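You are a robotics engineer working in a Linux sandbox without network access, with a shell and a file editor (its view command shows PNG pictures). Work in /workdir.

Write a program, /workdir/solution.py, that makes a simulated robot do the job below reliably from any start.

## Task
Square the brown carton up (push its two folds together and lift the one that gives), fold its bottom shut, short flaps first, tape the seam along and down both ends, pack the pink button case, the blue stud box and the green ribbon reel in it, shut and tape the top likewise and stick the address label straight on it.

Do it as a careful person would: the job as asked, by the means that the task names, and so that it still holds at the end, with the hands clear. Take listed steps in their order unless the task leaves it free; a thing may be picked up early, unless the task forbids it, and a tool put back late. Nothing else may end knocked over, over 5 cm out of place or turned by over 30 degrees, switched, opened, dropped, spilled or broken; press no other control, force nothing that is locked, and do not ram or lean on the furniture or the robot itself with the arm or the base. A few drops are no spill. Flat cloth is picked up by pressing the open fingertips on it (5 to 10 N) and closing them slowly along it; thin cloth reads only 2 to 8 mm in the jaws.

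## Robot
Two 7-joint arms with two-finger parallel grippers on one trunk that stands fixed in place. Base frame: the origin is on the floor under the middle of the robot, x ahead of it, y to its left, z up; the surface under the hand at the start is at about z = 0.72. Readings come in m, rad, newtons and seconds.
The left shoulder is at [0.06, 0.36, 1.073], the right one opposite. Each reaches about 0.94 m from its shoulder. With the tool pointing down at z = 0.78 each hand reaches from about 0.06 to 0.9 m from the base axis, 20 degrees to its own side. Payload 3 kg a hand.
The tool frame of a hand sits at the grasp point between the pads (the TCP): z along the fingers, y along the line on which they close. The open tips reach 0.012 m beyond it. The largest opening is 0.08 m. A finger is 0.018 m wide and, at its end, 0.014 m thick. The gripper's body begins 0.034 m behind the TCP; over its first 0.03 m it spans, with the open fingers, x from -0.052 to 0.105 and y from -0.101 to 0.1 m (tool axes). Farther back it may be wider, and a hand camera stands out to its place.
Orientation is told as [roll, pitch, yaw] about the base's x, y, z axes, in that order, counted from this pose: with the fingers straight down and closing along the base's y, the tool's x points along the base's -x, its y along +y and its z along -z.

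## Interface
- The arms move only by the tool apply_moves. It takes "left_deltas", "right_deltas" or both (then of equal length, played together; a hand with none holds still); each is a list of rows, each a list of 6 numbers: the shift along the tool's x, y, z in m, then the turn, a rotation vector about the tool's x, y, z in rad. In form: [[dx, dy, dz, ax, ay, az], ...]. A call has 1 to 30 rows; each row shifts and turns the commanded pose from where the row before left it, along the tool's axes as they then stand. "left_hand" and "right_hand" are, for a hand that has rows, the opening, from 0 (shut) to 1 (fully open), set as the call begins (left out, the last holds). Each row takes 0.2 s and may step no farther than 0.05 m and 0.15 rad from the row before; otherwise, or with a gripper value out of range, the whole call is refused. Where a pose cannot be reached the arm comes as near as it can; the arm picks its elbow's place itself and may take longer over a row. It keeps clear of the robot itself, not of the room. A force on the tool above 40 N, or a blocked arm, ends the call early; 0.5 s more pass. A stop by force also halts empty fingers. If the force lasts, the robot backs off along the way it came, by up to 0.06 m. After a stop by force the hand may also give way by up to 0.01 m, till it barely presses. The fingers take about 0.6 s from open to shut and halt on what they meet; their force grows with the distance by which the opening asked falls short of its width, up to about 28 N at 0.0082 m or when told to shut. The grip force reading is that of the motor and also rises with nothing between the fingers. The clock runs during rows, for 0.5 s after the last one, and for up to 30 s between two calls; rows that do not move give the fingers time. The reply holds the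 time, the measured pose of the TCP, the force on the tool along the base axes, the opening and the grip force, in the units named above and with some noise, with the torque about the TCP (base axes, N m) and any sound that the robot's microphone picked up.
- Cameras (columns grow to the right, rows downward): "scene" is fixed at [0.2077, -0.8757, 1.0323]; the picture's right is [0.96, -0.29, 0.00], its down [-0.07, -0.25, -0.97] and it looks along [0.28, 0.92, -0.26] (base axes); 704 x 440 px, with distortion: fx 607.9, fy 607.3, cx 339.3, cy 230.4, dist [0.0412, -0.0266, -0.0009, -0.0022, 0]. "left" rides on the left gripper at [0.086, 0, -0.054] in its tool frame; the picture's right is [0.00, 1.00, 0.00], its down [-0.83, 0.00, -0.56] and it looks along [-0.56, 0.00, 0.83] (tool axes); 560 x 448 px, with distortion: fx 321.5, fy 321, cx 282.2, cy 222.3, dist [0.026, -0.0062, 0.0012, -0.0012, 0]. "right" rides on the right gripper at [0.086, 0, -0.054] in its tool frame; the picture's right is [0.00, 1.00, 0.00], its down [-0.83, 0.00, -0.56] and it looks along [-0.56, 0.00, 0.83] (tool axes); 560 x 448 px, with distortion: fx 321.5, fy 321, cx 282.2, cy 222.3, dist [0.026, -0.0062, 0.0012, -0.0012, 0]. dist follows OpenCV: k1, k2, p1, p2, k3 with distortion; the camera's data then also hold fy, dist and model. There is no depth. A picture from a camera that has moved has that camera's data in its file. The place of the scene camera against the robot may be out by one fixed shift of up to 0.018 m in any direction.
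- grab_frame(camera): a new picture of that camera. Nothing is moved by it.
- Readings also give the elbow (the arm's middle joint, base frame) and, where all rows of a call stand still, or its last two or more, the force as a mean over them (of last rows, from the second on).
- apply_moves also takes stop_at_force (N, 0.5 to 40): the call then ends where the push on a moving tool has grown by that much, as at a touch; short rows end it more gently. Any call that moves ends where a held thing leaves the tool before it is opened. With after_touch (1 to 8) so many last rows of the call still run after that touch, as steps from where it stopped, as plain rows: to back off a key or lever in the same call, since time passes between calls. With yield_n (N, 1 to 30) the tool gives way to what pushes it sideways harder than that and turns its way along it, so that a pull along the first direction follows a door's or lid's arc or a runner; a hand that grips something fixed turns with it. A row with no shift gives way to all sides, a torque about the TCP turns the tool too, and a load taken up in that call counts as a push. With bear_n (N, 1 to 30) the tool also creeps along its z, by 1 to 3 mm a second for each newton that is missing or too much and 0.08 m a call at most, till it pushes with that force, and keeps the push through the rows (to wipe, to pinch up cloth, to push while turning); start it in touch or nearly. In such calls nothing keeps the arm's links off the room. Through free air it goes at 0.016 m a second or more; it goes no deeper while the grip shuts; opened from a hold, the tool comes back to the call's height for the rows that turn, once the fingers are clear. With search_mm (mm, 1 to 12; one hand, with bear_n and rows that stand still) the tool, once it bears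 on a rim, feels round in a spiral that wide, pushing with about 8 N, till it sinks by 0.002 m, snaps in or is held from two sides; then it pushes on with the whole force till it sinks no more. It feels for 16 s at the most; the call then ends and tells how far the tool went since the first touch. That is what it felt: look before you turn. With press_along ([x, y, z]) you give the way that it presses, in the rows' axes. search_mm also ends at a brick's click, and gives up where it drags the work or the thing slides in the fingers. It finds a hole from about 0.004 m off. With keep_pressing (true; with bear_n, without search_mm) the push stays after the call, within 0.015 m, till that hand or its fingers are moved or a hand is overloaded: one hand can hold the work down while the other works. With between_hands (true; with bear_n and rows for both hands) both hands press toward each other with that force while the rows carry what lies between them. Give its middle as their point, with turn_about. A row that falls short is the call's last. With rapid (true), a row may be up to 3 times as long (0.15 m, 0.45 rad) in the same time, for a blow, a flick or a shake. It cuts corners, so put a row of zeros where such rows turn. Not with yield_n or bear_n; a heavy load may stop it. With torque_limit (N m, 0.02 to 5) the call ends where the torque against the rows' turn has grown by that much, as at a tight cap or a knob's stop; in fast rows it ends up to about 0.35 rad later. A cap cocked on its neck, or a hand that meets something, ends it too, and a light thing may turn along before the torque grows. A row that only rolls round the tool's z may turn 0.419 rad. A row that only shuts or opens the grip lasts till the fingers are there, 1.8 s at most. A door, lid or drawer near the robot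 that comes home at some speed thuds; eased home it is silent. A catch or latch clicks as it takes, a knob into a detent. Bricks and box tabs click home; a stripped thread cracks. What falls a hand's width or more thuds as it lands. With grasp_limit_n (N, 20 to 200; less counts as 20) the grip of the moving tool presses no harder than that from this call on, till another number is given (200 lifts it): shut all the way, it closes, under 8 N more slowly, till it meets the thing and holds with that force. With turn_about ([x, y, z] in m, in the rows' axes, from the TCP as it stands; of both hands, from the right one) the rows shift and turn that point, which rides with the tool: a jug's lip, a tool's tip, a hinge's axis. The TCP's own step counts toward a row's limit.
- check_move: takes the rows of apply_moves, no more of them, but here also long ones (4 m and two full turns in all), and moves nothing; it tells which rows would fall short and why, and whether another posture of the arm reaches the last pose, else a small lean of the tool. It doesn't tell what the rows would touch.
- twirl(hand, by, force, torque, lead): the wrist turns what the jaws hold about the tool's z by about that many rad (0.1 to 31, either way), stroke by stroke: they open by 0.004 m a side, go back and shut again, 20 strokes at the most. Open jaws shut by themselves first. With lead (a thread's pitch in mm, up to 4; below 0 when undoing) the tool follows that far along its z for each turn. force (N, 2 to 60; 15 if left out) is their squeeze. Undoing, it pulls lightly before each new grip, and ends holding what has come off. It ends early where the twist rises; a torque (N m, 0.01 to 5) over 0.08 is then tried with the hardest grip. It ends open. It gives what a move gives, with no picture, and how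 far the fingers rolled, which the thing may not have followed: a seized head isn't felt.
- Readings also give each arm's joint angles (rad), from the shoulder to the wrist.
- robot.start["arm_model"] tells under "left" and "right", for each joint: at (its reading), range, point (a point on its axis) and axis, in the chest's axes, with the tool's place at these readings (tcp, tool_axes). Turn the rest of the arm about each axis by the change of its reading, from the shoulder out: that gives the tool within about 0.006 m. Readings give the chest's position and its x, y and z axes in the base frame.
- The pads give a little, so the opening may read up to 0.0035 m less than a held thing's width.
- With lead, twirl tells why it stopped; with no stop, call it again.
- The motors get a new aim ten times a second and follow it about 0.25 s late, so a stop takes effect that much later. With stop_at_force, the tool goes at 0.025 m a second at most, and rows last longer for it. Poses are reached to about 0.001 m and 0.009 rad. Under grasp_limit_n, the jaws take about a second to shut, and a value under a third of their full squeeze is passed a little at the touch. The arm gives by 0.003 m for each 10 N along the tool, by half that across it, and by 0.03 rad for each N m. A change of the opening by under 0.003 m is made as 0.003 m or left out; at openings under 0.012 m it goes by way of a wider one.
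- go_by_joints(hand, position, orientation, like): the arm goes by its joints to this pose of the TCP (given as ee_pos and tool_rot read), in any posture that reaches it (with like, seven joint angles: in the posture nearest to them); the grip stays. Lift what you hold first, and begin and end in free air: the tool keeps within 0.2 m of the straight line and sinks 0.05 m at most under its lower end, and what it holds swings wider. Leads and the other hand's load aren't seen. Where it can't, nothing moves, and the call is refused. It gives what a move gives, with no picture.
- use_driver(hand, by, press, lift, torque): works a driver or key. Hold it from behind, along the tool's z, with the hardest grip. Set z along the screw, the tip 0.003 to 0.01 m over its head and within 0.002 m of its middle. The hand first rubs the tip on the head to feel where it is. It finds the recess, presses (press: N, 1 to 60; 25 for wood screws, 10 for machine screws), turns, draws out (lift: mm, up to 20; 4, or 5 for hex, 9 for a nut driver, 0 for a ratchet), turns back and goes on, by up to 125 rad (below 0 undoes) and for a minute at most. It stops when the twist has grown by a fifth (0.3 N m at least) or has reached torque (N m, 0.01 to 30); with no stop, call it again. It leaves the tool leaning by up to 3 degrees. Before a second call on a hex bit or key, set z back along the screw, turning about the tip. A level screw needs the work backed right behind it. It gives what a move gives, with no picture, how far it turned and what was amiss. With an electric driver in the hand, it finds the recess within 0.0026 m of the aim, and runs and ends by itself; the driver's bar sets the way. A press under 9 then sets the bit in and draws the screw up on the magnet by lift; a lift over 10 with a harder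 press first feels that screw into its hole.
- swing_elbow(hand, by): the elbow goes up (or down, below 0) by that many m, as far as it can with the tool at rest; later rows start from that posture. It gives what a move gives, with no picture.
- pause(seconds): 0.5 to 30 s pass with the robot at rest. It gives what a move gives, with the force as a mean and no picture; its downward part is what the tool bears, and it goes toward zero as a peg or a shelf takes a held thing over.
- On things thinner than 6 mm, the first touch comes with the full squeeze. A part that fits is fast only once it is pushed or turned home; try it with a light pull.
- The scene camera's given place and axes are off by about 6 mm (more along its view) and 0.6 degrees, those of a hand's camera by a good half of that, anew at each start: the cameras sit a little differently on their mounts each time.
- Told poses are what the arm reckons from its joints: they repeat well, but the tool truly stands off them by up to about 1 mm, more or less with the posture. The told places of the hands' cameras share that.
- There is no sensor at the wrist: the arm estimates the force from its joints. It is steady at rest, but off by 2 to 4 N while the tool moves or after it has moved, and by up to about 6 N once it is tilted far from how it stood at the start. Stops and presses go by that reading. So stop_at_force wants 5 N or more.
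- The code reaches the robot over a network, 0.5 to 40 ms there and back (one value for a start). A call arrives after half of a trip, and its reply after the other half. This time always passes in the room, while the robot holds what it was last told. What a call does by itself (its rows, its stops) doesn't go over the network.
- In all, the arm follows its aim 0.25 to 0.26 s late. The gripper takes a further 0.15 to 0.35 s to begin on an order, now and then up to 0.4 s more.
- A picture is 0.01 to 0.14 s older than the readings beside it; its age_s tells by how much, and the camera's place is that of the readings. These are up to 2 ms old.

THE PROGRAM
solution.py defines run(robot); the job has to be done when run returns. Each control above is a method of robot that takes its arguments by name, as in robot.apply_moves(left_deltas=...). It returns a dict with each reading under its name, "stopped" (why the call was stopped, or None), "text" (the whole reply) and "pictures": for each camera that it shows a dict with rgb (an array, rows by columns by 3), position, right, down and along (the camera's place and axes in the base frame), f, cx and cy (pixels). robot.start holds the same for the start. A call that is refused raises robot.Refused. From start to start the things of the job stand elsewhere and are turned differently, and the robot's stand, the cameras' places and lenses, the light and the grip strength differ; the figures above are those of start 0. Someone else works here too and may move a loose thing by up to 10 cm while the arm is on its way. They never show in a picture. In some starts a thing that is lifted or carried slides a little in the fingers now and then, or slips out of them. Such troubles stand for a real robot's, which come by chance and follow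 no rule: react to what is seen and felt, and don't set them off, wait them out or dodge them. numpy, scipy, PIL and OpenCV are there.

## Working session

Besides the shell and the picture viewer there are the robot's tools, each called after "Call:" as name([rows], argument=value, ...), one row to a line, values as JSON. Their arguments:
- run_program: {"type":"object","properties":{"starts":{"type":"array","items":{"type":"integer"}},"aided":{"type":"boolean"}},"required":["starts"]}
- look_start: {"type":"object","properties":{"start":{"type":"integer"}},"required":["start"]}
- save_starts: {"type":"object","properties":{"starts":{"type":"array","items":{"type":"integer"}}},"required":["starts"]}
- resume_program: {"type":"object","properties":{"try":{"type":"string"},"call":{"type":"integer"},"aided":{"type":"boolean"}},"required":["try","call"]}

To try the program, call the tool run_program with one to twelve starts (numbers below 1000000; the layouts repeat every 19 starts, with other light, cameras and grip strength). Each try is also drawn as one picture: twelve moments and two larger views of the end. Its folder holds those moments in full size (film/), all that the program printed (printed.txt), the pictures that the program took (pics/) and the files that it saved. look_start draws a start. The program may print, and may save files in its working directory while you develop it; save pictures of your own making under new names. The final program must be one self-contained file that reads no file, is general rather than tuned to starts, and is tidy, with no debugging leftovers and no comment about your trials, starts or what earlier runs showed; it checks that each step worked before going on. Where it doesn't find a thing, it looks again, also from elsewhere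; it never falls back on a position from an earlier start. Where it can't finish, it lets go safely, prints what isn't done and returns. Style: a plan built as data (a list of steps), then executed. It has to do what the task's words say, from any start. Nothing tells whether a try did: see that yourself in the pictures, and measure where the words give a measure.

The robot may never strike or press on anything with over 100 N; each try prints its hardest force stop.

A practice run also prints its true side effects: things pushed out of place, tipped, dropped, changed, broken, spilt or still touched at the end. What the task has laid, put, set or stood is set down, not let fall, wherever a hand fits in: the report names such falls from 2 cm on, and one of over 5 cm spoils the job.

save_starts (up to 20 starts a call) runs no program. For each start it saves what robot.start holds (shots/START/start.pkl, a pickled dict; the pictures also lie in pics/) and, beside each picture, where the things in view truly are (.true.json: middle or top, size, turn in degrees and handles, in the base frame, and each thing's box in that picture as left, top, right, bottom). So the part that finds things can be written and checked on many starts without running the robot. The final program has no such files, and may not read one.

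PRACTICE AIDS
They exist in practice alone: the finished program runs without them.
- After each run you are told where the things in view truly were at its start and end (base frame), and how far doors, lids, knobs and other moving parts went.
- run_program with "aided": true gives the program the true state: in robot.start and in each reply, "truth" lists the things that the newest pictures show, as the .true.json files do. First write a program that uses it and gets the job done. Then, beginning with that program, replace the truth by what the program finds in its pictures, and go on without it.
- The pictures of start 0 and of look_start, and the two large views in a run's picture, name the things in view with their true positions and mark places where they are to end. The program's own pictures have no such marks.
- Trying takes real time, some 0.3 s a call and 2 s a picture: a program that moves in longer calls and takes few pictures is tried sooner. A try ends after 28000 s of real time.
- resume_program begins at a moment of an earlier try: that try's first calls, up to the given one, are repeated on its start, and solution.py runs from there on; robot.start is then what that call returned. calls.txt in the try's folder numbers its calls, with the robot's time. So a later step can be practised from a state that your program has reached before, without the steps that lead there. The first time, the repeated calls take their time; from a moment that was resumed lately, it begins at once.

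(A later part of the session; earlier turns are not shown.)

```bash
cd /workdir; cat src/e_things.py src/f_motions.py
```

```text
# ---------------------------------------------------------------- the things and their measures

HALF_WIDTH, HALF_LENGTH, WALL, FLAP, BOARD = 0.0735, 0.1085, 0.096, 0.07, 0.0035
LEFT_FOLD, RIGHT_FOLD, SHORT_WALL = 0.105, -0.245, 0.14
HALF_TUBE = WALL / 2 + FLAP
UPRIGHT, BOTTOM_UP = 0.099, 0.167
Standing = namedtuple("Standing", "frame rim short long")
GOODS = {"pink button case": vec(0.04, 0.026, 0.015), "blue stud box": vec(0.0425, 0.025, 0.016),
         "green ribbon reel": vec(0.028, 0.028, 0.014)}
REEL = "green ribbon reel"
GUN_HALF_HEIGHT, HANDLE_WIDTH = 0.029, 0.0218
GUN_GRIP = shift(-0.18, 0.033) @ turn(Y, -18.5) @ DOWN
GUN_BALLS = np.array([(0, 0, -0.015, 0.015), (0, 0, 0.015, 0.015), (-0.04, 0.02, 0, 0.034), (-0.106, 0.06, 0, 0.058)]
                     + [(x, 0.033, 0, 0.019) for x in np.arange(-0.18, -0.29, -0.026)])
LABEL_HALF = vec(0.057, 0.038)
FEEDER_HEIGHT = 0.075
LABEL_BALLS = np.array([(x, 0, z, 0.025) for x in (-0.02, 0.02) for z in (0.03, 0.06, 0.09)])


def block(frame, half_x, half_y, height):
    """A box that stands on a frame."""
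    return Box(frame @ shift(z=height / 2), vec(half_x, half_y, height / 2))


def flat_boxes(frame):
    return [block(frame @ shift(y=(LEFT_FOLD + RIGHT_FOLD) / 2), HALF_TUBE, (LEFT_FOLD - RIGHT_FOLD) / 2, 0.012)]


def tube_boxes(frame, half=HALF_TUBE):
    return [block(frame, half, HALF_LENGTH + 0.005, 2 * HALF_WIDTH)]


def hinge(carton, side):
    """Frame of an upper flap's hinge, with x out of the wall; the long walls are at 0 and 180 degrees."""
    long = side % 180 == 0
    return carton.frame @ turn(Z, side) @ shift(0.072 if long else 0.105, 0, carton.rim - (0 if long else 0.004))


def on_flap(angle, reach, off):
    """A point beside a flap that is folded inward by the angle: so far from the hinge, so far off its outer face."""
    return shift(off * cos(angle) - reach * sin(angle), 0, reach * cos(angle) + off * sin(angle))


def flap_angles(carton):
    return dict(zip((0, 180, 90, 270), np.r_[np.broadcast_to(carton.long, 2), np.broadcast_to(carton.short, 2)]))


def standing_boxes(carton):
    return [block(carton.frame, HALF_WIDTH, HALF_LENGTH, carton.rim)] + [
        block(hinge(carton, side) @ turn(Y, -angle), BOARD / 2, HALF_WIDTH if side % 180 else HALF_LENGTH, FLAP)
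        for side, angle in flap_angles(carton).items()]


def lid(carton):
    """Frame in the middle of the shut flaps' outer face, with y along the seam."""
    return carton.frame @ shift(z=carton.rim + BOARD / 2)


def gun_boxes(frame):
    """The gun's frame sits in its roller, with x along the handle and y toward the roll."""
    roll = [Box(frame @ shift(-0.106, 0.06) @ turn(Z, angle), vec(0.05, 0.0225, GUN_HALF_HEIGHT)) for angle in (0, 45, 90, 135)]
    return roll + [Box(frame @ shift(-0.03, 0.015), vec(0.045, 0.028, GUN_HALF_HEIGHT)),
                   Box(frame @ shift(-0.23, 0.033), vec(0.066, 0.012, 0.016))]


def feeder_boxes(label):
    """The label's frame sits in its middle, with x away from the end that juts out."""
    return [block(label @ shift(0.026, 0, -FEEDER_HEIGHT), 0.06, 0.06, FEEDER_HEIGHT), Box(label, vec(*LABEL_HALF, 0.001))]


def goods_boxes(name, frame):
    """A little smaller than the thing, since a hand may pass close by it."""
    half = GOODS[name] - (0.004, 0.004, 0)
    if name == REEL:
        return [Box(frame @ turn(Z, angle), half * (0.97, 0.4, 1)) for angle in (0, 45, 90, 135)]
    return [Box(frame, half)]


def held(balls, grip):
    """Balls of a thing as they ride with the tool that holds it."""
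    return np.c_[carry(np.linalg.inv(grip), balls[:, :3]), balls[:, 3]]


def goods_balls(name):
    half = GOODS[name]
    return np.array([(x, y, 0, half[2] * 1.2) for x in np.linspace(-1, 1, 3) * (half[0] - half[2])
                     for y in vec(-1, 1) * (half[1] - half[2])])


# ---------------------------------------------------------------- motions; each function gives its variants, the best first

SQUEEZE = 0.0055
PALM_LEANS = (12, 16, 6)
SQUARED = shift(y=-0.045)
OVER_THE_TOP = (108, 115, 122, 130)
REEL_PITCH = 10
AT_CARTON = ("carton",)


def drag_motions(start, end):
    """Both hands press on the flat carton and slide it over the table."""
    for ahead, lean in ((0, 0), (0.03, 0), (0.06, 0), (0.06, 15)):
        def press(frame, lift=0.0):
            return {"left": pointing(frame @ shift(0, 0.05, 0.006 + lift), -90),
                    "right": pointing(frame @ shift(ahead, -0.2, 0.009 + lift) @ turn(X, lean), -90)}

        yield Motion([Leg([press(start, 0.12), press(start, 0.02)], gap=0.048), Leg([press(start)], 0.003),
                      Leg([press(blend(start, end, part)) for part in np.linspace(0.2, 1, 5)], 0.008),
                      Leg([press(end, 0.12)])], AT_CARTON)


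def fold_finger(flat, angle, reach, lean):
    """The right fingertips' edge at the fold that gives, when its wall has been turned up by the angle."""
    along = RIGHT_FOLD + SHORT_WALL + np.interp(angle, (66, 100), (0, SQUARED[1, 3])) - reach * cos(angle)
    return {"right": pointing(flat @ shift(0, along, BOARD + reach * sin(angle)) @ turn(X, lean), -90, FINGER_HALF_WIDTH)}


def square_motions(flat):
    """The folds are pushed together; the right one gives and is lifted over the top, so that it springs back square.

    The left hand stays till the right one presses from above; the wall that rises against it shifts the carton.
    """
    def left(along, height, lean=5):
        return {"left": pointing(flat @ shift(0, LEFT_FOLD + along, height) @ turn(X, -lean), -90, -FINGER_HALF_WIDTH)}

    def right(angle, reach, lean=20, lift=0.0):
        return fold_finger(raised(flat, lift), angle, reach, lean)

    yield Motion([
        Leg([left(0.01, height) | right(0, 0.151, 14, height) for height in (0.13, 0.02)], gap=0.048),
        Leg([left(0.01, 0.004) | right(0, 0.151, 14, 0.0035)], 0.004),
        Leg([left(-0.005, 0.0035) | right(0, 0.135, 14, 0.003)], CREEP),
        Leg([left(-0.005, 0.0035) | right(5, 0.135, 16), left(-0.004, 0.0035) | right(10, 0.136, 18),
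             left(-0.002, 0.004, 6) | right(20, 0.139), left(0, 0.0045, 8) | right(30, 0.14)], 0.004),
        Leg([left(0, 0.006, 9) | right(42, 0.1405), left(-0.002, 0.009, 11) | right(55, 0.141),
             left(-0.003, 0.0125, 12) | right(66, 0.1415)], 0.006),
        Leg([right(80, 0.143), right(90, 0.144), right(102, 0.144)], 0.003), Leg([right(102, 0.137)], CREEP),
        Leg([left(0.012, 0.0125, 12)], 0.004), Leg([left(0.03, 0.12, 12), left(0.08, 0.22, 12)]),
        *(Leg([right(angle, 0.1375, 20 - (angle - 100) / 3)], 0.006) for angle in OVER_THE_TOP),
        Leg([right(125, 0.16, 12), right(100, 0.165), right(100, 0.25)], 0.012)], AT_CARTON)


def palms(body, point, spin, depth, lean):
    """Both hands' fingertips on the short walls of a body; the wrists lean that far toward the spin from its z."""
    result = {}
    for hand in HANDS:
        wall = body @ shift(point[0], SIDE[hand] * HALF_LENGTH, point[1]) @ turn(Y, spin - 90) @ turn(X, 90 * SIDE[hand])
        result[hand] = wall @ shift(FINGER_HALF_WIDTH, 0, depth) @ turn(Y, -lean) @ fingertip(FINGER_HALF_WIDTH)
    return result


def squeezed_carry(bodies, point, spin, lean, gap):
    """Takes a body between both hands at its first pose and sets it down at its last; the second leg is the squeeze."""
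    def at(body, depth):
        return palms(body, point, spin, depth, lean)

    first, last = bodies[0], bodies[-1]
    return Motion([Leg([at(raised(first, 0.09), -0.032), at(first, -0.028)], gap=gap),
                   Leg([at(first, -0.012), at(first, SQUEEZE)], 0.003),
                   Leg([at(body, SQUEEZE) for body in bodies[1:-1]], 0.01),
                   Leg([at(last, SQUEEZE), at(last, -0.008)], 0.004),
                   Leg([at(last, -0.022), at(raised(last, 0.1), -0.03)])], AT_CARTON)


def quarter_turn(start, end, half_x, half_z, lift):
    """Poses of a body's middle while it is tipped away from the robot, just clear of the table."""
    def at(angle, above):
        return raised(blend(start, end, angle / 90), above + half_z * cos(angle) + half_x * sin(angle)) @ turn(Y, angle)

    return [at(0, 0)] + [at(angle, lift) for angle in range(0, 91, 10)] + [at(90, 0)]


def stand_motions(start, end):
    """The lying tube is stood on its top flaps."""
    bodies = quarter_turn(start, end, HALF_TUBE, HALF_WIDTH, 0.012)
    return (squeezed_carry(bodies, (-0.025, height), spin, lean, 0.04)
            for lean in PALM_LEANS for height, spin in ((0.029, -25), (0.032, -33), (0.035, -40)))


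def lay_motions(start, end):
    """The carton, taped bottom up, is laid on its side with its open end toward the robot."""
    bodies = quarter_turn(start, end, HALF_WIDTH, (BOTTOM_UP + BOARD / 2) / 2, 0.012)
    return (squeezed_carry(bodies, (-0.05, 0.056), spin, lean, 0.014) for lean in PALM_LEANS for spin in (-75, -85, -65))


def raise_motions(start, end):
    """One hand pinches the upper flap of the lying carton and turns it upright."""
    half = (BOTTOM_UP + BOARD / 2) / 2
    bodies = quarter_turn(start, end, half, HALF_WIDTH, 0.02)
    for slant, spin, hand in itertools.product((30, 15, 45, 0), (90, -90), HANDS):
        grip = shift(0.016 - half, 0, HALF_WIDTH - BOARD / 2) @ turn(Z, -SIDE[hand] * slant) @ turn(Y, 90) @ turn(Z, spin)
        first, last = bodies[0] @ grip, raised(bodies[-1] @ grip, 0.006)
        yield Motion([Leg([{hand: raised(first, 0.03) @ shift(z=-0.07)}, {hand: first @ shift(z=-0.045)}], gap=0.034),
                      Leg([{hand: first}], 0.01), Leg([{hand: first}], gap=0, hold=1),
                      Leg([{hand: body @ grip} for body in bodies[1:-1]], 0.012), Leg([{hand: last}], 0.004),
                      Leg([{hand: last}], gap=0.03, hold=1), Leg([{hand: last @ shift(z=-0.08)}])], AT_CARTON, hand)


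def turned(frame, heading):
    return place(*frame[:3, 3], yaw_of(heading))


def turn_motions(carton, heading):
    """The standing carton is turned on the spot between the fingertips."""
    bodies = [blend(carton.frame, turned(carton.frame, heading), part) for part in np.linspace(0, 1, 6)]
    return (squeezed_carry(bodies, (0, carton.rim - 0.04), spin, 62, 0.06) for spin in (25, 0, 40))


def tuck_motions(carton):
    """Both short flaps are folded in, well past square, and held there."""
    def at(inward, height):
        return {hand: pointing(hinge(carton, 90 * SIDE[hand]) @ shift(-inward, 0, height), -90 * SIDE[hand], 0, -0.055 * SIDE[hand])
                for hand in HANDS}

    arc = [at(reach * sin(angle), reach * cos(angle)) for angle, reach in ((0, .05), (20, .048), (40, .045), (60, .04), (75, .037))]
    deepest = at(0.024, -0.033) if carton.rim == BOTTOM_UP else at(0.029, -0.028)
    yield Motion([Leg([at(-0.025, 0.11), at(-0.025, 0.05)], gap=FULL_GAP),
                  Leg(arc + [at(0.035, 0), at(0.033, -0.018), deepest], 0.007, hold=8),
                  Leg([at(0.035, -0.015), at(0.04, 0), at(0.04, 0.04), at(0.02, 0.11)], 0.015)], AT_CARTON)


def long_flap_motions(carton, face, leans, entry, fold, hold, leave):
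    """Each hand folds a long flap, from outside (face 1) or inside (-1), through (angle, reach, off) stations."""
    for lean, sides, far_spin in itertools.product(leans, ((180, 0), (0, 180)), (0, 180)):
        def at(angle, reach, off, lift=0.0):
            result = {}
            for hand, side in zip(HANDS, sides):
                axes = turn(Y, lean + max(angle, 0) / 10) @ turn(Z, side or far_spin)
                corner = FINGER_HALF_WIDTH * np.clip(8 * face * vec(cos(angle), 0, sin(angle)) @ axes[:3, 0], -1, 1)
                point = raised(hinge(carton, side), lift) @ on_flap(angle, reach, face * (off + BOARD / 2))
                result[hand] = pointing(point @ axes, 0, corner)
            return result

        yield Motion([Leg([at(*entry[0], lift=0.05)] + [at(*station) for station in entry], gap=0.048),
                      Leg([at(*station) for station in fold], 0.01, hold=hold),
                      Leg([at(*station) for station in leave], 0.015)], AT_CARTON)


def close_motions(carton):
    """The long flaps are folded down onto the short ones and held there."""
    first = min(np.min(carton.long), 10) - 2
    fold = [(angle, 0.05 - max(angle, 0) / 18000, 0) for angle in np.linspace(first, 90, 9)] + [(90, 0.045, -0.003)]
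    return long_flap_motions(carton, 1, (39, 33), [(first, 0.075, 0.022), (first, 0.055, 0.014)], fold, 9,
                             [(70, 0.045, 0), (50, 0.045, 0), (30, 0.05, 0), (20, 0.1, 0.01)])


def spread_motions(carton):
    """The long flaps are folded outward, so that a hand can reach down between them."""
    return long_flap_motions(carton, -1, (36, 29), [(0, 0.09, 0.02), (0, 0.055, 0.02)],
                             [(angle, 0.052, 0) for angle in range(0, -106, -15)], 4,
                             [(-90, 0.055, 0), (-60, 0.06, 0.003), (-30, 0.09, 0.008), (-20, 0.13, 0.008)])


def spins(name):
    return range(0, 360, 30 if name == REEL else 180)


def take_legs(name, hand, tool, play):
    return [Leg([{hand: raised(tool, 0.13)}, {hand: raised(tool, 0.035)}], gap=2 * GOODS[name][1] + 2 * play),
            Leg([{hand: tool}], 0.008), Leg([{hand: tool}], gap=0, hold=1)]


def pick_motions(name, frame):
    """Takes one of the goods for packing; the note names the hand and the grip, counted from the thing's middle.

    A box is taken aslant near one end: under an upright hand, its other end then reaches down to the carton's floor.
    """
    half = GOODS[name]
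    grips = [pointing(shift(0.014 - half[0], 0, half[2] - 0.014) @ turn(Y, -pitch)) for pitch in (24, 12, 0)]
    if name == REEL:
        grips = [pointing(shift(z=half[2] - 0.016) @ turn(Y, pitch)) for pitch in (REEL_PITCH, 0, 22)]
    for grip, play, spin, hand in itertools.product(grips, (0.01, 0.005), spins(name), HANDS):
        tool = frame @ turn(Z, spin) @ grip
        yield Motion(take_legs(name, hand, tool, play) + [Leg([{hand: raised(tool, 0.15)}])], (name,), (hand, grip))


def transfer_motions(name, start, end, lift):
    """Carries one of the goods to another place on the table, no higher than the lift."""
    offsets = (0,) if name == REEL else (0, -0.024)
    for pitch, offset, play, spin, hand in itertools.product((0, 20, -20, 35), offsets, (0.01, 0.005), spins(name), HANDS):
        grip = turn(Z, spin) @ pointing(shift(offset, 0, GOODS[name][2] - 0.018) @ turn(Y, -pitch))
        first, last = start @ grip, raised(end @ grip, 0.001)
        way = [{hand: raised(blend(start, end, part) @ grip, lift)} for part in np.linspace(0, 1, 5)]
        yield Motion(take_legs(name, hand, first, play) + [
            Leg(way + [{hand: raised(last, 0.012)}]), Leg([{hand: last}], 0.005),
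            Leg([{hand: last}], gap=2 * GOODS[name][1] + 0.012, hold=1), Leg([{hand: raised(last, 0.13)}])], (name,), hand)


def slide_motions(name, start, end):
    """Presses the fingertips on one of the goods and slides it, where they find no room beside it."""
    for spin, hand in itertools.product(range(0, 360, 45), HANDS):
        def at(part, height):
            return {hand: pointing(blend(start, end, part) @ shift(z=GOODS[name][2] + height), spin)}

        yield Motion([Leg([at(0, 0.12), at(0, 0.012)], gap=0.02), Leg([at(0, -0.0015)], CREEP),
                      Leg([at(part, -0.0015) for part in np.linspace(0.25, 1, 4)], 0.004), Leg([at(1, 0.12)])], (name,))


def pack_motions(name, carton, ends, hand, grip):
    """Lowers a box to one of the carton's ends, or the reel onto the boxes, between the short flaps' ways; the note names the end."""
    half = GOODS[name]
    corners = carry(pointing(np.eye(4)) @ np.linalg.inv(grip), list(itertools.product(*zip(-half, half))))
    along = max(HALF_LENGTH - BOARD - 0.002 - corners[:, 0].max(), 0.016)
    entry, inside, pitch = (0.008, 0.001, REEL_PITCH) if name == REEL else (max(along - 0.012, 0.018), along, 0)
    for end in ends:
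        def at(offset, height):
            return {hand: pointing(carton.frame @ turn(Z, 90 * end) @ shift(offset, 0, height) @ turn(Y, pitch))}

        yield Motion([Leg([at(entry, 0.24), at(entry, 0.1)], 0.015), Leg([at(entry, 0.072), at(inside, 0.066), at(inside, 0.06)], 0.005),
                      Leg([at(inside, 0.06)], gap=2 * half[1] + 0.012, hold=1), Leg([at(inside, 0.1), at(entry, 0.22)], 0.015)],
                     AT_CARTON, end)


def gun_motions(gun, grip, gap):
    """Goes down to the gun's handle, takes or lets go of it, and rises again."""
    tool = gun @ grip
    for ahead in (0, 0.06):
        high = {"right": raised(gun @ shift(ahead) @ grip, 0.2)}
        yield Motion([Leg([high, {"right": raised(tool, 0.07)}, {"right": raised(tool, 0.02)}], gap=None if gap else 0.05),
                      Leg([{"right": tool}], 0.003), Leg([{"right": tool}], gap=gap, hold=1),
                      Leg([{"right": raised(tool, 0.07)}, high])], ("gun", "table"))


ROLLER = 0.012
ON_WALL = HALF_LENGTH + ROLLER
TAIL = 0.042
TACK = [(ON_WALL + 0.015, 0.04, 96), (ON_WALL + 0.01, -TAIL, 96), (ON_WALL - 0.0065, -TAIL, 96)]
CLIMB = [(ON_WALL - 0.0065, 0.008, 96), (0.11, 0.013, 96), (0.1, 0.012, 95), (0.08, 0.011, 85)]
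ALONG = [(0.06, 0.009, 65), (0.03, 0.008, 50), (-0.09, 0.008, 38)]
DESCEND = [(-HALF_LENGTH, 0.009, 35), (-0.116, 0.007, 35), (-ON_WALL, 0.001, 35), (-ON_WALL, -0.006, 35),
           (0.0027 - ON_WALL, -0.012, 35), (0.0027 - ON_WALL, -TAIL, 35)]
CUT = [(0.0027 - ON_WALL, -TAIL, slope) for slope in (46, 50, 54, 58)]
LEAVE = [(-0.13, -0.04, 54), (-0.125, 0.02, 56), (-0.03, 0.1, 60)]


def roller_poses(carton, grip, stations):
    """Stations are (place along the seam, height over the lid, slope of the gun) of the roller."""
    return [{"right": lid(carton) @ shift(0, along, height) @ turn(Z, 90) @ turn(Y, slope) @ turn(X, 90) @ grip}
            for along, height, slope in stations]


def holder(carton, along, heading, lean, height):
    """The left hand with a finger on either long flap, beside the tape."""
    point = lid(carton) @ shift(0, along, height) @ turn(Z, heading) @ turn(Y, lean)
    return {"left": pointing(point, 180, FINGER_HALF_WIDTH)}


def tape_start_motions(carton, grip):
    """The left hand holds the flaps shut while the tape is tacked to the near end and drawn up onto the lid."""
    onward = {"right": [each["right"] for each in roller_poses(carton, grip, ALONG + DESCEND + CUT + LEAVE)]}
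    tack = roller_poses(carton, grip, TACK)
    for heading, lean in ((225, 25), (225, 32), (215, 20), (235, 30)):
        def hold(height):
            return holder(carton, -0.05, heading, lean, height)

        yield Motion([Leg([hold(0.08) | tack[0]]), Leg([hold(0.08), hold(0.01)], 0.015, FULL_GAP), Leg([hold(-0.005)], 0.005),
                      Leg(tack[1:2], 0.012), Leg(tack[2:], 0.004, hold=0.5), Leg(roller_poses(carton, grip, CLIMB), 0.004),
                      Leg([hold(0.03), {"left": shift(-0.02, 0.03) @ hold(0.08)["left"]}], 0.015)], AT_CARTON, None, onward)


def tape_end_motions(carton, grip):
    """The left hand holds the carton from behind the gun while the tape is rolled down the far end and cut."""
    for heading, lean in ((90, 30), (90, 40), (105, 25), (75, 35)):
        def hold(height):
            return holder(carton, 0.06, heading, lean, height)

        yield Motion([Leg([hold(0.08) | roller_poses(carton, grip, ALONG)[-1]]), Leg([hold(0.08), hold(0.01)], 0.015, FULL_GAP),
                      Leg([hold(-0.005)], 0.005), Leg(roller_poses(carton, grip, DESCEND), 0.004),
                      *(Leg([each], 0.004) for each in roller_poses(carton, grip, CUT)),
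                      Leg(roller_poses(carton, grip, LEAVE[:2]), 0.01), Leg([hold(0.03), {"left": shift(0, 0.05) @ hold(0.1)["left"]}]),
                      Leg(roller_poses(carton, grip, LEAVE[2:]))], AT_CARTON)


def label_grip(spin):
    return shift(0.016 - LABEL_HALF[0], 0, 0.005) @ turn(Y, 135) @ turn(Z, spin) @ fingertip()


def peel_motions(label):
    """Pinches the end of the label that juts out of the feeder and peels it off; the note is the hand's spin."""
    for spin in (90, -90):
        def at(ahead, lift, back=0.0):
            return {"left": label @ shift(ahead, 0, lift) @ label_grip(spin) @ shift(z=-back)}

        yield Motion([Leg([at(0, 0.03, 0.05), at(0, 0, 0.03)], gap=0.036), Leg([at(0, 0)], 0.006), Leg([at(0, 0)], gap=0, hold=1),
                      Leg([at(0.002, 0.02), at(0.008, 0.05), at(0.02, 0.12)], 0.005)], ("feeder", "table"), spin)


def stick_motions(carton, spin):
    """Trails the hanging label onto the lid, along the seam, and lets go; the note is where it then lies."""
    hanging = 2 * LABEL_HALF[0] - 0.016
    for aside, heading in itertools.product((-0.025, 0.025), (-90, 90)):
        target = lid(carton) @ shift(aside) @ turn(Z, heading)

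        def at(height, back=0.0):
            along = LABEL_HALF[0] - math.sqrt(hanging ** 2 - min(height, 0.08) ** 2) - back
            return {"left": target @ shift(along, 0, height) @ turn(Y, 135) @ turn(Z, spin) @ fingertip()}

        yield Motion([Leg([at(0.16), at(0.09)], 0.015), Leg([at(height) for height in (0.08, 0.07, 0.055, 0.04, 0.025, 0.012)], 0.005),
                      Leg([at(0.017)], gap=0.012, hold=1), Leg([at(0.017, 0.04)], 0.004),
                      Leg([{"left": raised(at(0.017, 0.05)["left"], 0.08)}])], AT_CARTON, target)


def press_motions(label):
    """Dabs the label down all over with the fingertips."""
    for spin, hand in itertools.product((0, 180), HANDS):
        def at(along, height):
            return {hand: pointing(label @ shift(along, 0, height), spin)}

        dabs = [at(along, height) for along in (0, 0.023, 0.046, -0.023, -0.046) for height in (0.008, -0.003, -0.003, 0.008)]
        yield Motion([Leg([at(0, 0.08), at(0, 0.02)], gap=0.03), Leg(dabs, 0.005), Leg([at(0, 0.1)])], AT_CARTON)


def look_motions(target, distance, views):
    """Views are {hand: (tilt, heading)} of cameras that look at the target."""
    for view in views:
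        yield Motion([Leg([{hand: viewpoint(target, distance, *angles) for hand, angles in view.items()}], gap=FULL_GAP)])
```

```bash
cd /workdir; cat src/g_layout.py src/k_job.py
```

```text
# ---------------------------------------------------------------- choice of the places to work at

Places = namedtuple("Places", "flat work flip")
Trial = namedtuple("Trial", "carton motions gun", defaults=(False,))
SPARE = 0.018
SPREAD = -55


def surface_points(boxes, spacing=0.02):
    """Points on the boxes' upright faces, as balls without size."""
    points = []
    for frame, half in boxes:
        grid = np.array(list(itertools.product(*(np.linspace(-1, 1, math.ceil(2 * size / spacing) + 1) for size in half))))
        points.append(carry(frame, grid[np.abs(grid[:, :2]).max(1) == 1] * half))
    return np.pad(np.vstack(points), ((0, 0), (0, 1)))


def sweep_boxes(boxes_at, start, end, count=5):
    return [box for part in np.linspace(0, 1, count) for box in boxes_at(blend(start, end, part))]


class Planner:
    """Tries motions out on a copy of the rig, in which the arms rest and the goods are left out."""

    def __init__(self, rig):
        self.rig = copy.copy(rig)
        self.room = {name: boxes for name, boxes in rig.obstacles.items() if name not in GOODS and name != "carton"}
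        self.table = self.room["table"][0]

    def attempt(self, trial, goods=None):
        rig = self.rig
        rig.obstacles = {name: boxes for name, boxes in self.room.items() if name != "gun" or not trial.gun}
        rig.obstacles.update(goods or {}, carton=trial.carton)
        rig.load = {"left": NOTHING, "right": held(GUN_BALLS, GUN_GRIP) if trial.gun else NOTHING}
        rig.reading = {hand + "_joint angles": REST for hand in HANDS}
        rig.reading.update(left_finger_gap=FULL_GAP, right_finger_gap=HANDLE_WIDTH if trial.gun else FULL_GAP)
        room, _, motion = rig.choose(trial.motions, enough=SPARE)
        return room, motion

    def margin(self, boxes, overhang=0.0):
        """How far the boxes stay from the table's edges and from the things that are not to be moved."""
        points = surface_points(boxes)
        inside = (self.table.half[:2] - np.abs(carry(np.linalg.inv(self.table.frame), points[:, :3])[:, :2])).min()
        return min(inside + overhang, box_gap(points, [box for name in self.room if name != "table" for box in self.room[name]]))

    def best_place(self, candidates, margin_at, trials_at):
        """The first candidate with room to spare for all its trials, else the roomiest; and what sweeps over the table there."""
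        best = (0.0, None, None)
        for frame in candidates:
            room, swept = min(margin_at(frame), SPARE), []
            for trial in trials_at(frame):
                if room <= best[0] + 0.001:
                    break
                clearance, motion = self.attempt(trial)
                room = min(room, clearance)
                if motion:
                    swept += [surface_points(trial.carton)] + [balls.reshape(-1, 4) for balls in self.rig.hand_balls(motion)]
            if room > best[0] + 0.001:
                best = (room, frame, np.vstack(swept))
            if best[0] >= SPARE - 0.003:
                break
        if best[1] is None:
            raise Trouble("there is no room on the table to work in")
        return best[1:]

    @staticmethod
    def around(x, y, yaw, steps):
        """Places on the table near a preferred one, the nearest first."""
        offsets = sorted(itertools.product(range(-2, 3), repeat=3), key=lambda each: sum(abs(k) ** 1.5 for k in each))
        return [place(x + a * steps[0], y + b * steps[1], TABLE, yaw + c * steps[2]) for a, b, c in offsets]

    def work_place(self, front, middle):
        """Where the flaps are folded and taped and the goods are packed: turned a little, for the sake of the gun hand."""
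        def trials(frame):
            for rim, long in ((UPRIGHT, SPREAD), (BOTTOM_UP, 0)):
                shut, opened = Standing(frame, rim, 90, 90), Standing(frame, rim, 0, long)
                yield Trial(standing_boxes(shut), tape_start_motions(shut, GUN_GRIP), True)
                yield Trial(standing_boxes(opened), tuck_motions(opened))
                yield Trial(standing_boxes(opened._replace(short=90)), close_motions(opened))
                yield Trial(standing_boxes(shut), tape_end_motions(shut, GUN_GRIP), True)
            opened = Standing(frame, UPRIGHT, 0, 0)
            yield Trial(standing_boxes(opened), spread_motions(opened))

        x = max(front + 0.115, 0.4)
        return self.best_place(self.around(x, middle, -16 - 160 * (x - 0.4), (0.012, 0.025, 5)),
                               lambda frame: self.margin(standing_boxes(Standing(frame, UPRIGHT, 0, 0)), 0.01), trials)

    def flip_place(self, work):
        def trials(frame):
            taped = Standing(turned(work, frame), BOTTOM_UP, 90, 90)
            yield Trial(standing_boxes(taped), lay_motions(taped.frame, frame))
            yield Trial(tube_boxes(frame, BOTTOM_UP / 2), raise_motions(frame, work))
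            yield Trial(standing_boxes(taped._replace(frame=work)), turn_motions(taped._replace(frame=work), frame))

        return self.best_place(self.around(work[0, 3] + 0.04, work[1, 3], 0, (0.02, 0.02, 4)),
                               lambda frame: self.margin(tube_boxes(frame, 0.1)), trials)

    def flat_place(self, flat, work, front, middle):
        """Where the carton is squared: where it lies if there is room, else it is dragged."""
        def trials(frame):
            yield Trial(flat_boxes(frame), square_motions(frame))
            yield Trial(tube_boxes(frame @ SQUARED), stand_motions(frame @ SQUARED, work))
            if frame is not flat:
                yield Trial(sweep_boxes(flat_boxes, flat, frame), drag_motions(flat, frame))

        def margin(frame):
            return SPARE if frame is flat else self.margin(sweep_boxes(flat_boxes, blend(flat, frame, 0.3), frame), 0.06) + 0.008

        return self.best_place([flat] + self.around(max(front + 0.115, 0.375), middle + 0.085, 3, (0.02, 0.022, 7)), margin, trials)

    def places(self, flat, gun, label):
        """The three places, and the balls of all that will sweep over the table at the goods' height."""
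        front = self.table.frame[0, 3] - self.table.half[0]
        middle = (gun[1, 3] + label[1, 3]) / 2 + 0.02
        work, swept_work = self.work_place(front, middle)
        flip, swept_flip = self.flip_place(work)
        squaring, swept_flat = self.flat_place(flat, work, front, middle)
        fetching = [balls.reshape(-1, 4) for motion in (*gun_motions(gun, GUN_GRIP, 0), *peel_motions(label))
                    for balls in self.rig.hand_balls(motion)]
        swept = np.vstack([swept_work, swept_flip, swept_flat, surface_points(sweep_boxes(tube_boxes, squaring @ SQUARED, work)), *fetching])
        return Places(squaring, work, flip), swept[swept[:, 2] - swept[:, 3] < TABLE + 0.05]

    def access(self, name, frame, work, others):
        """The room for taking one of the goods from there once the open carton stands at the work place."""
        return self.attempt(Trial(standing_boxes(Standing(work, UPRIGHT, 0, SPREAD)), pick_motions(name, frame)), others)[0]

    def free_spots(self, name, frame, work, swept, others):
        """Places where one of the goods is out of the way and within reach, the nearest first."""
        half, crowd = GOODS[name], [box for boxes in others.values() for box in boxes]
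        grid = frame[:3, 3] + vec(*itertools.product(np.arange(-0.3, 0.3, 0.015), np.arange(-0.6, 0.6, 0.015), [0]))
        probes = np.pad(grid, ((0, 0), (0, 1)), constant_values=half[1])[:, None]
        fixed = [box for key in self.room if key != "table" for box in self.room[key]]
        free = (box_gap(probes, fixed + crowd) > 0.02) & (box_gap(probes - (0, 0, 0.03, half[1]), [self.table]) < -0.01)
        grid = grid[free][ball_gap(probes[free], swept) > 0.012]
        grid = grid[np.argsort(np.linalg.norm(grid - frame[:3, 3], axis=1))]
        while len(grid):
            spots = (place(*grid[0], yaw_of(frame) + angle) for angle in (0, 30, -30, 60, -60, 90)[:1 if name == REEL else None])
            spot = next((spot for spot in spots if self.margin(boxes := goods_boxes(name, spot)) > 0.014
                         and box_gap(surface_points(boxes), crowd) > 0.03 and box_gap(swept, boxes) > 0.018
                         and self.access(name, spot, work, others) > 0.011), None)
            if spot is not None:
                yield spot
            grid = grid[np.linalg.norm(grid - grid[0], axis=1) > (0 if spot is None else 0.04)]


# ---------------------------------------------------------------- the steps of the job

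Sight = namedtuple("Sight", "obstacle boxes middle distance views")
BOTH_SIDES = [{"left": (tilt, -left), "right": (tilt, right)}
              for tilt, left, right in ((28, 70, 70), (28, 50, 90), (28, 90, 50), (35, 60, 60), (35, 100, 100), (20, 90, 90))]


def from_above(*hands):
    return [{hand: (tilt, -SIDE[hand] * heading)} for tilt in (12, 25) for heading in (0, 45, 90, -45, 135) for hand in hands]


SIGHTS = {
    "flat carton": Sight("carton", flat_boxes, lambda frame: carry(frame, (0, -0.07, 0)), 0.38, BOTH_SIDES),
    "squared carton": Sight("carton", tube_boxes, lambda frame: carry(frame, (0, 0, 0.09)), 0.36, BOTH_SIDES),
    "lying carton": Sight("carton", lambda frame: tube_boxes(frame, 0.085), lambda frame: carry(frame, (0, 0, 0.09)), 0.36, BOTH_SIDES),
    "carton": Sight("carton", standing_boxes, lambda carton: carry(carton.frame, (0, 0, carton.rim)), 0.33, BOTH_SIDES),
    "tape gun": Sight("gun", gun_boxes, lambda frame: carry(frame, (-0.12, 0.04, 0)), 0.33, from_above("right")),
    "label": Sight("feeder", feeder_boxes, lambda frame: frame[:3, 3], 0.24, from_above("left")),
    **{name: Sight(name, lambda frame, name=name: goods_boxes(name, frame), lambda frame: frame[:3, 3], 0.27, from_above(*HANDS))
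       for name in GOODS}}


def frame_of(state):
    return state.frame if isinstance(state, Standing) else state


class Job:
    def __init__(self, robot):
        self.rig = Rig(robot)
        self.eyes = Eyes(self.rig)
        self.where = {}
        self.places = self.swept = self.grip = self.spin = self.gun_rest = self.label_target = None
        self.packed = {}

    def note(self, name, state):
        self.where[name] = state
        self.rig.obstacles[SIGHTS[name].obstacle] = SIGHTS[name].boxes(state)

    def locate(self, name, expected=None, keep=()):
        """Looks where a thing should be, and from other sides if it isn't made out there."""
        if expected is not None:
            self.note(name, expected)
        sight, pictures = SIGHTS[name], []
        views = [{hand: angles for hand, angles in view.items() if hand not in keep} for view in sight.views]
        for attempt, factor in enumerate((1, 1.3, 1.15)):
            motions = look_motions(sight.middle(self.where[name]), sight.distance * factor, views[attempt:])
            motion = self.rig.perform(motions, keep=keep, least=0.01)
            pictures += [self.rig.picture(hand) for hand in paths_of(motion.legs)]
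            state = self.eyes.find(name, pictures, self.where[name])
            if state is not None:
                self.note(name, state)
                return state
        raise Trouble(f"the {name} is not to be seen")

    def approach(self, name, motions):
        """Plays the first leg of a motion toward a thing and looks from there; if it is not as thought, begins anew."""
        for _ in range(4):
            motion = self.rig.prepare(motions(self.where[name]))
            self.rig.play(motion.legs[:1])
            pictures = [self.rig.picture(hand) for hand in paths_of(motion.legs)]
            if self.eyes.confirms(name, pictures, self.where[name]):
                return motion._replace(legs=motion.legs[1:])
            self.rig.play([Leg(motion.legs[0].poses[::-1])])
            self.locate(name)
        raise Trouble(f"the {name} doesn't stay in its place")

    def act(self, name, motions):
        motion = self.approach(name, motions)
        self.rig.play(motion.legs)
        return motion

    def survey(self):
        for name, state in self.eyes.survey().items():
            self.note(name, state)
        self.places, self.swept = Planner(self.rig).places(*(self.where[name] for name in ("flat carton", "tape gun", "label")))

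    def neighbours(self, name):
        return {key: boxes for key, boxes in self.rig.obstacles.items() if key != name and key in (*GOODS, "carton")}

    def access(self, name):
        return Planner(self.rig).access(name, self.where[name], self.places.work, self.neighbours(name))

    def shifts(self, name, start, end):
        """The ways to bring one of the goods to another place: carried just over what lies between, or slid."""
        way = surface_points(sweep_boxes(lambda frame: goods_boxes(name, frame), start, end, 15), 0.01)
        around = self.rig.boxes((name, "table"))
        needed = min(0.012, box_gap(surface_points(goods_boxes(name, start), 0.01), around) - 0.002)
        free = [lift for lift in (0, 0.025, 0.05, 0.1) if box_gap(way + (0, 0, lift, 0), around) > needed]
        if free:
            yield from transfer_motions(name, start, end, max(free[0], 0.025))
        if 0 in free:
            yield from slide_motions(name, start, end)

    def relocate(self, name, swept):
        """Brings one of the goods to the nearest place where it is clear of the swept room; tells whether there was one."""
        spots = Planner(self.rig).free_spots(name, self.where[name], self.places.work, swept, self.neighbours(name))
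        for spot in itertools.islice(spots, 14):
            if self.rig.choose(self.shifts(name, self.where[name], spot), enough=0.012)[0] > 0.006:
                self.act(name, lambda frame: self.shifts(name, frame, spot))
                self.note(name, spot)
                return True
        return False

    def make_room(self):
        """Moves those of the goods that are in the way or hard to get at, in an order in which that can be done."""
        for _ in range(3 * len(GOODS)):
            blocking = [name for name in GOODS if box_gap(self.swept, self.rig.obstacles[name]) < 0.01]
            hemmed = [name for name in GOODS if self.access(name) < 0.008]
            moves = [(name, self.swept) for name in GOODS if name in blocking + hemmed]
            moves += [(name, self.swept[:1]) for name in blocking if name in hemmed]
            if not any(self.relocate(*move) for move in moves):
                break
        require(not blocking, "there is no other place for them")

    def drag(self):
        for _ in range(3):
            if apart(self.locate("flat carton"), self.places.flat) < 0.008:
                return
            self.act("flat carton", lambda frame: drag_motions(frame, self.places.flat))
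            self.note("flat carton", self.places.flat)

    def square(self):
        rig = self.rig
        legs = self.approach("flat carton", square_motions).legs
        flat, over = self.where["flat carton"], len(legs) - 1 - len(OVER_THE_TOP)
        rig.play(legs[:3])
        require((rig.force("left") - rig.force("right")) @ flat[:3, 1] > 5, "the fold has slipped from the fingers")
        rig.play(legs[3:over])
        relief = 0.0
        for angle, leg in zip(OVER_THE_TOP, legs[over:]):
            outward = flat[:3, :3] @ vec(0, -cos(angle), sin(angle))
            relief += np.clip(0.7 * (rig.give("right") @ outward - 0.0045), -0.002, 0.005)
            rig.play([leg._replace(poses=[{"right": shift(*relief * outward) @ leg.poses[0]["right"]}])])
        rig.wait(6)
        rig.play(legs[-1:])
        self.locate("squared carton", self.where["flat carton"] @ SQUARED)

    def stand(self):
        self.act("squared carton", lambda frame: stand_motions(frame, self.places.work))
        self.locate("carton", Standing(self.places.work, BOTTOM_UP, 0, 0))

    def tuck(self):
        self.act("carton", tuck_motions)
        carton = self.locate("carton", self.where["carton"]._replace(short=90))
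        require(np.min(carton.short) > 60, "a short flap stands up")

    def close(self):
        self.act("carton", close_motions)
        carton = self.locate("carton", self.where["carton"]._replace(long=50))
        require(np.min(carton.long) > 35, "a long flap stands up")

    def spread(self):
        self.act("carton", spread_motions)
        carton = self.locate("carton", self.where["carton"]._replace(long=SPREAD))
        require(np.max(carton.long) < -35, "a long flap stands in the way")

    def take_gun(self):
        rig = self.rig
        self.locate("tape gun")
        self.act("tape gun", lambda frame: gun_motions(frame, GUN_GRIP, 0))
        require(abs(rig.gap("right") - HANDLE_WIDTH) < 0.004, "the tape gun is not in the hand")
        del rig.obstacles["gun"]
        self.grip = self.eyes.gun_grip([rig.picture("right")], GUN_GRIP)
        rig.load["right"] = held(GUN_BALLS, self.grip)

    def tape(self):
        rig = self.rig
        carton = self.where["carton"]._replace(short=90, long=90)
        rig.perform(tape_start_motions(carton, self.grip))
        self.note("carton", carton)
        rig.park("left")
        rig.play([Leg(roller_poses(carton, self.grip, ALONG), 0.004)])
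        legs = rig.prepare(tape_end_motions(carton, self.grip), keep=("right",)).legs
        first, last = len(legs) - 3 - len(CUT), len(legs) - 3
        rig.play(legs[:first])
        rig.sounds.clear()
        for leg in legs[first:last]:
            if "snap" not in rig.sounds:
                rig.play([leg])
        rig.play(legs[last:])
        require("snap" in rig.sounds, "the tape is not cut")

    def return_gun(self):
        self.rig.perform(gun_motions(self.where["tape gun"], self.grip, 0.05))
        self.rig.load["right"] = NOTHING
        self.note("tape gun", self.where["tape gun"])
        self.locate("carton")

    def turn_straight(self):
        self.act("carton", lambda carton: turn_motions(carton, self.places.flip))
        carton = self.where["carton"]
        self.locate("carton", carton._replace(frame=turned(carton.frame, self.places.flip)))

    def lay(self):
        self.act("carton", lambda carton: lay_motions(carton.frame, self.places.flip))
        self.locate("lying carton", self.places.flip)

    def set_upright(self):
        self.act("lying carton", lambda frame: raise_motions(frame, self.places.work))
        self.locate("carton", Standing(self.places.work, UPRIGHT, 0, 0))

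    def pack(self, name):
        hand, grip = self.act(name, lambda frame: pick_motions(name, frame)).note
        require(abs(self.rig.gap(hand) - 2 * GOODS[name][1]) < 0.005, f"the {name} is not in the hand")
        del self.rig.obstacles[name]
        self.rig.load[hand] = held(goods_balls(name), grip)
        ends = [end for end in (1, -1) if name == REEL or end not in self.packed.values()]
        self.packed[name] = self.rig.perform(pack_motions(name, self.where["carton"], ends, hand, grip)).note
        self.rig.load[hand] = NOTHING
        self.locate("carton")

    def peel(self):
        self.locate("label")
        self.spin = self.act("label", peel_motions).note
        self.rig.load["left"] = LABEL_BALLS
        self.rig.picture("left")

    def stick(self):
        self.label_target = self.rig.perform(stick_motions(self.where["carton"], self.spin)).note
        self.rig.load["left"] = NOTHING
        self.locate("carton")

    def press(self):
        self.rig.perform(press_motions(self.label_target))
        self.locate("carton")

    def clear_hands(self):
        self.rig.park(*HANDS)


# ---------------------------------------------------------------- the plan and its execution

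Step = namedtuple("Step", "title action arguments", defaults=((),))


def sealing(side):
    return [Step(f"fold the short {side} flaps in", Job.tuck), Step(f"fold the long {side} flaps down", Job.close),
            Step("take the tape gun", Job.take_gun), Step(f"tape the {side}", Job.tape), Step("put the tape gun back", Job.return_gun)]


PLAN = [
    Step("look the table over", Job.survey),
    Step("move the goods out of the way", Job.make_room),
    Step("slide the flat carton to where there is room", Job.drag),
    Step("square the carton up", Job.square),
    Step("stand it bottom up", Job.stand),
    *sealing("bottom"),
    Step("set the carton straight", Job.turn_straight),
    Step("lay it on its side", Job.lay),
    Step("stand it upright", Job.set_upright),
    Step("spread the long top flaps", Job.spread),
    *(Step(f"pack the {name}", Job.pack, (name,)) for name in GOODS),
    *sealing("top"),
    Step("peel the label off", Job.peel),
    Step("lay the label on the carton", Job.stick),
    Step("press the label down", Job.press),
    Step("take the hands away", Job.clear_hands)]


def execute(job, plan):
    for index, step in enumerate(plan):
        try:
            step.action(job, *step.arguments)
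        except Trouble as trouble:
            print(f"Could not {step.title}: {trouble}")
            return


def run(robot):
    execute(Job(robot), PLAN)
```

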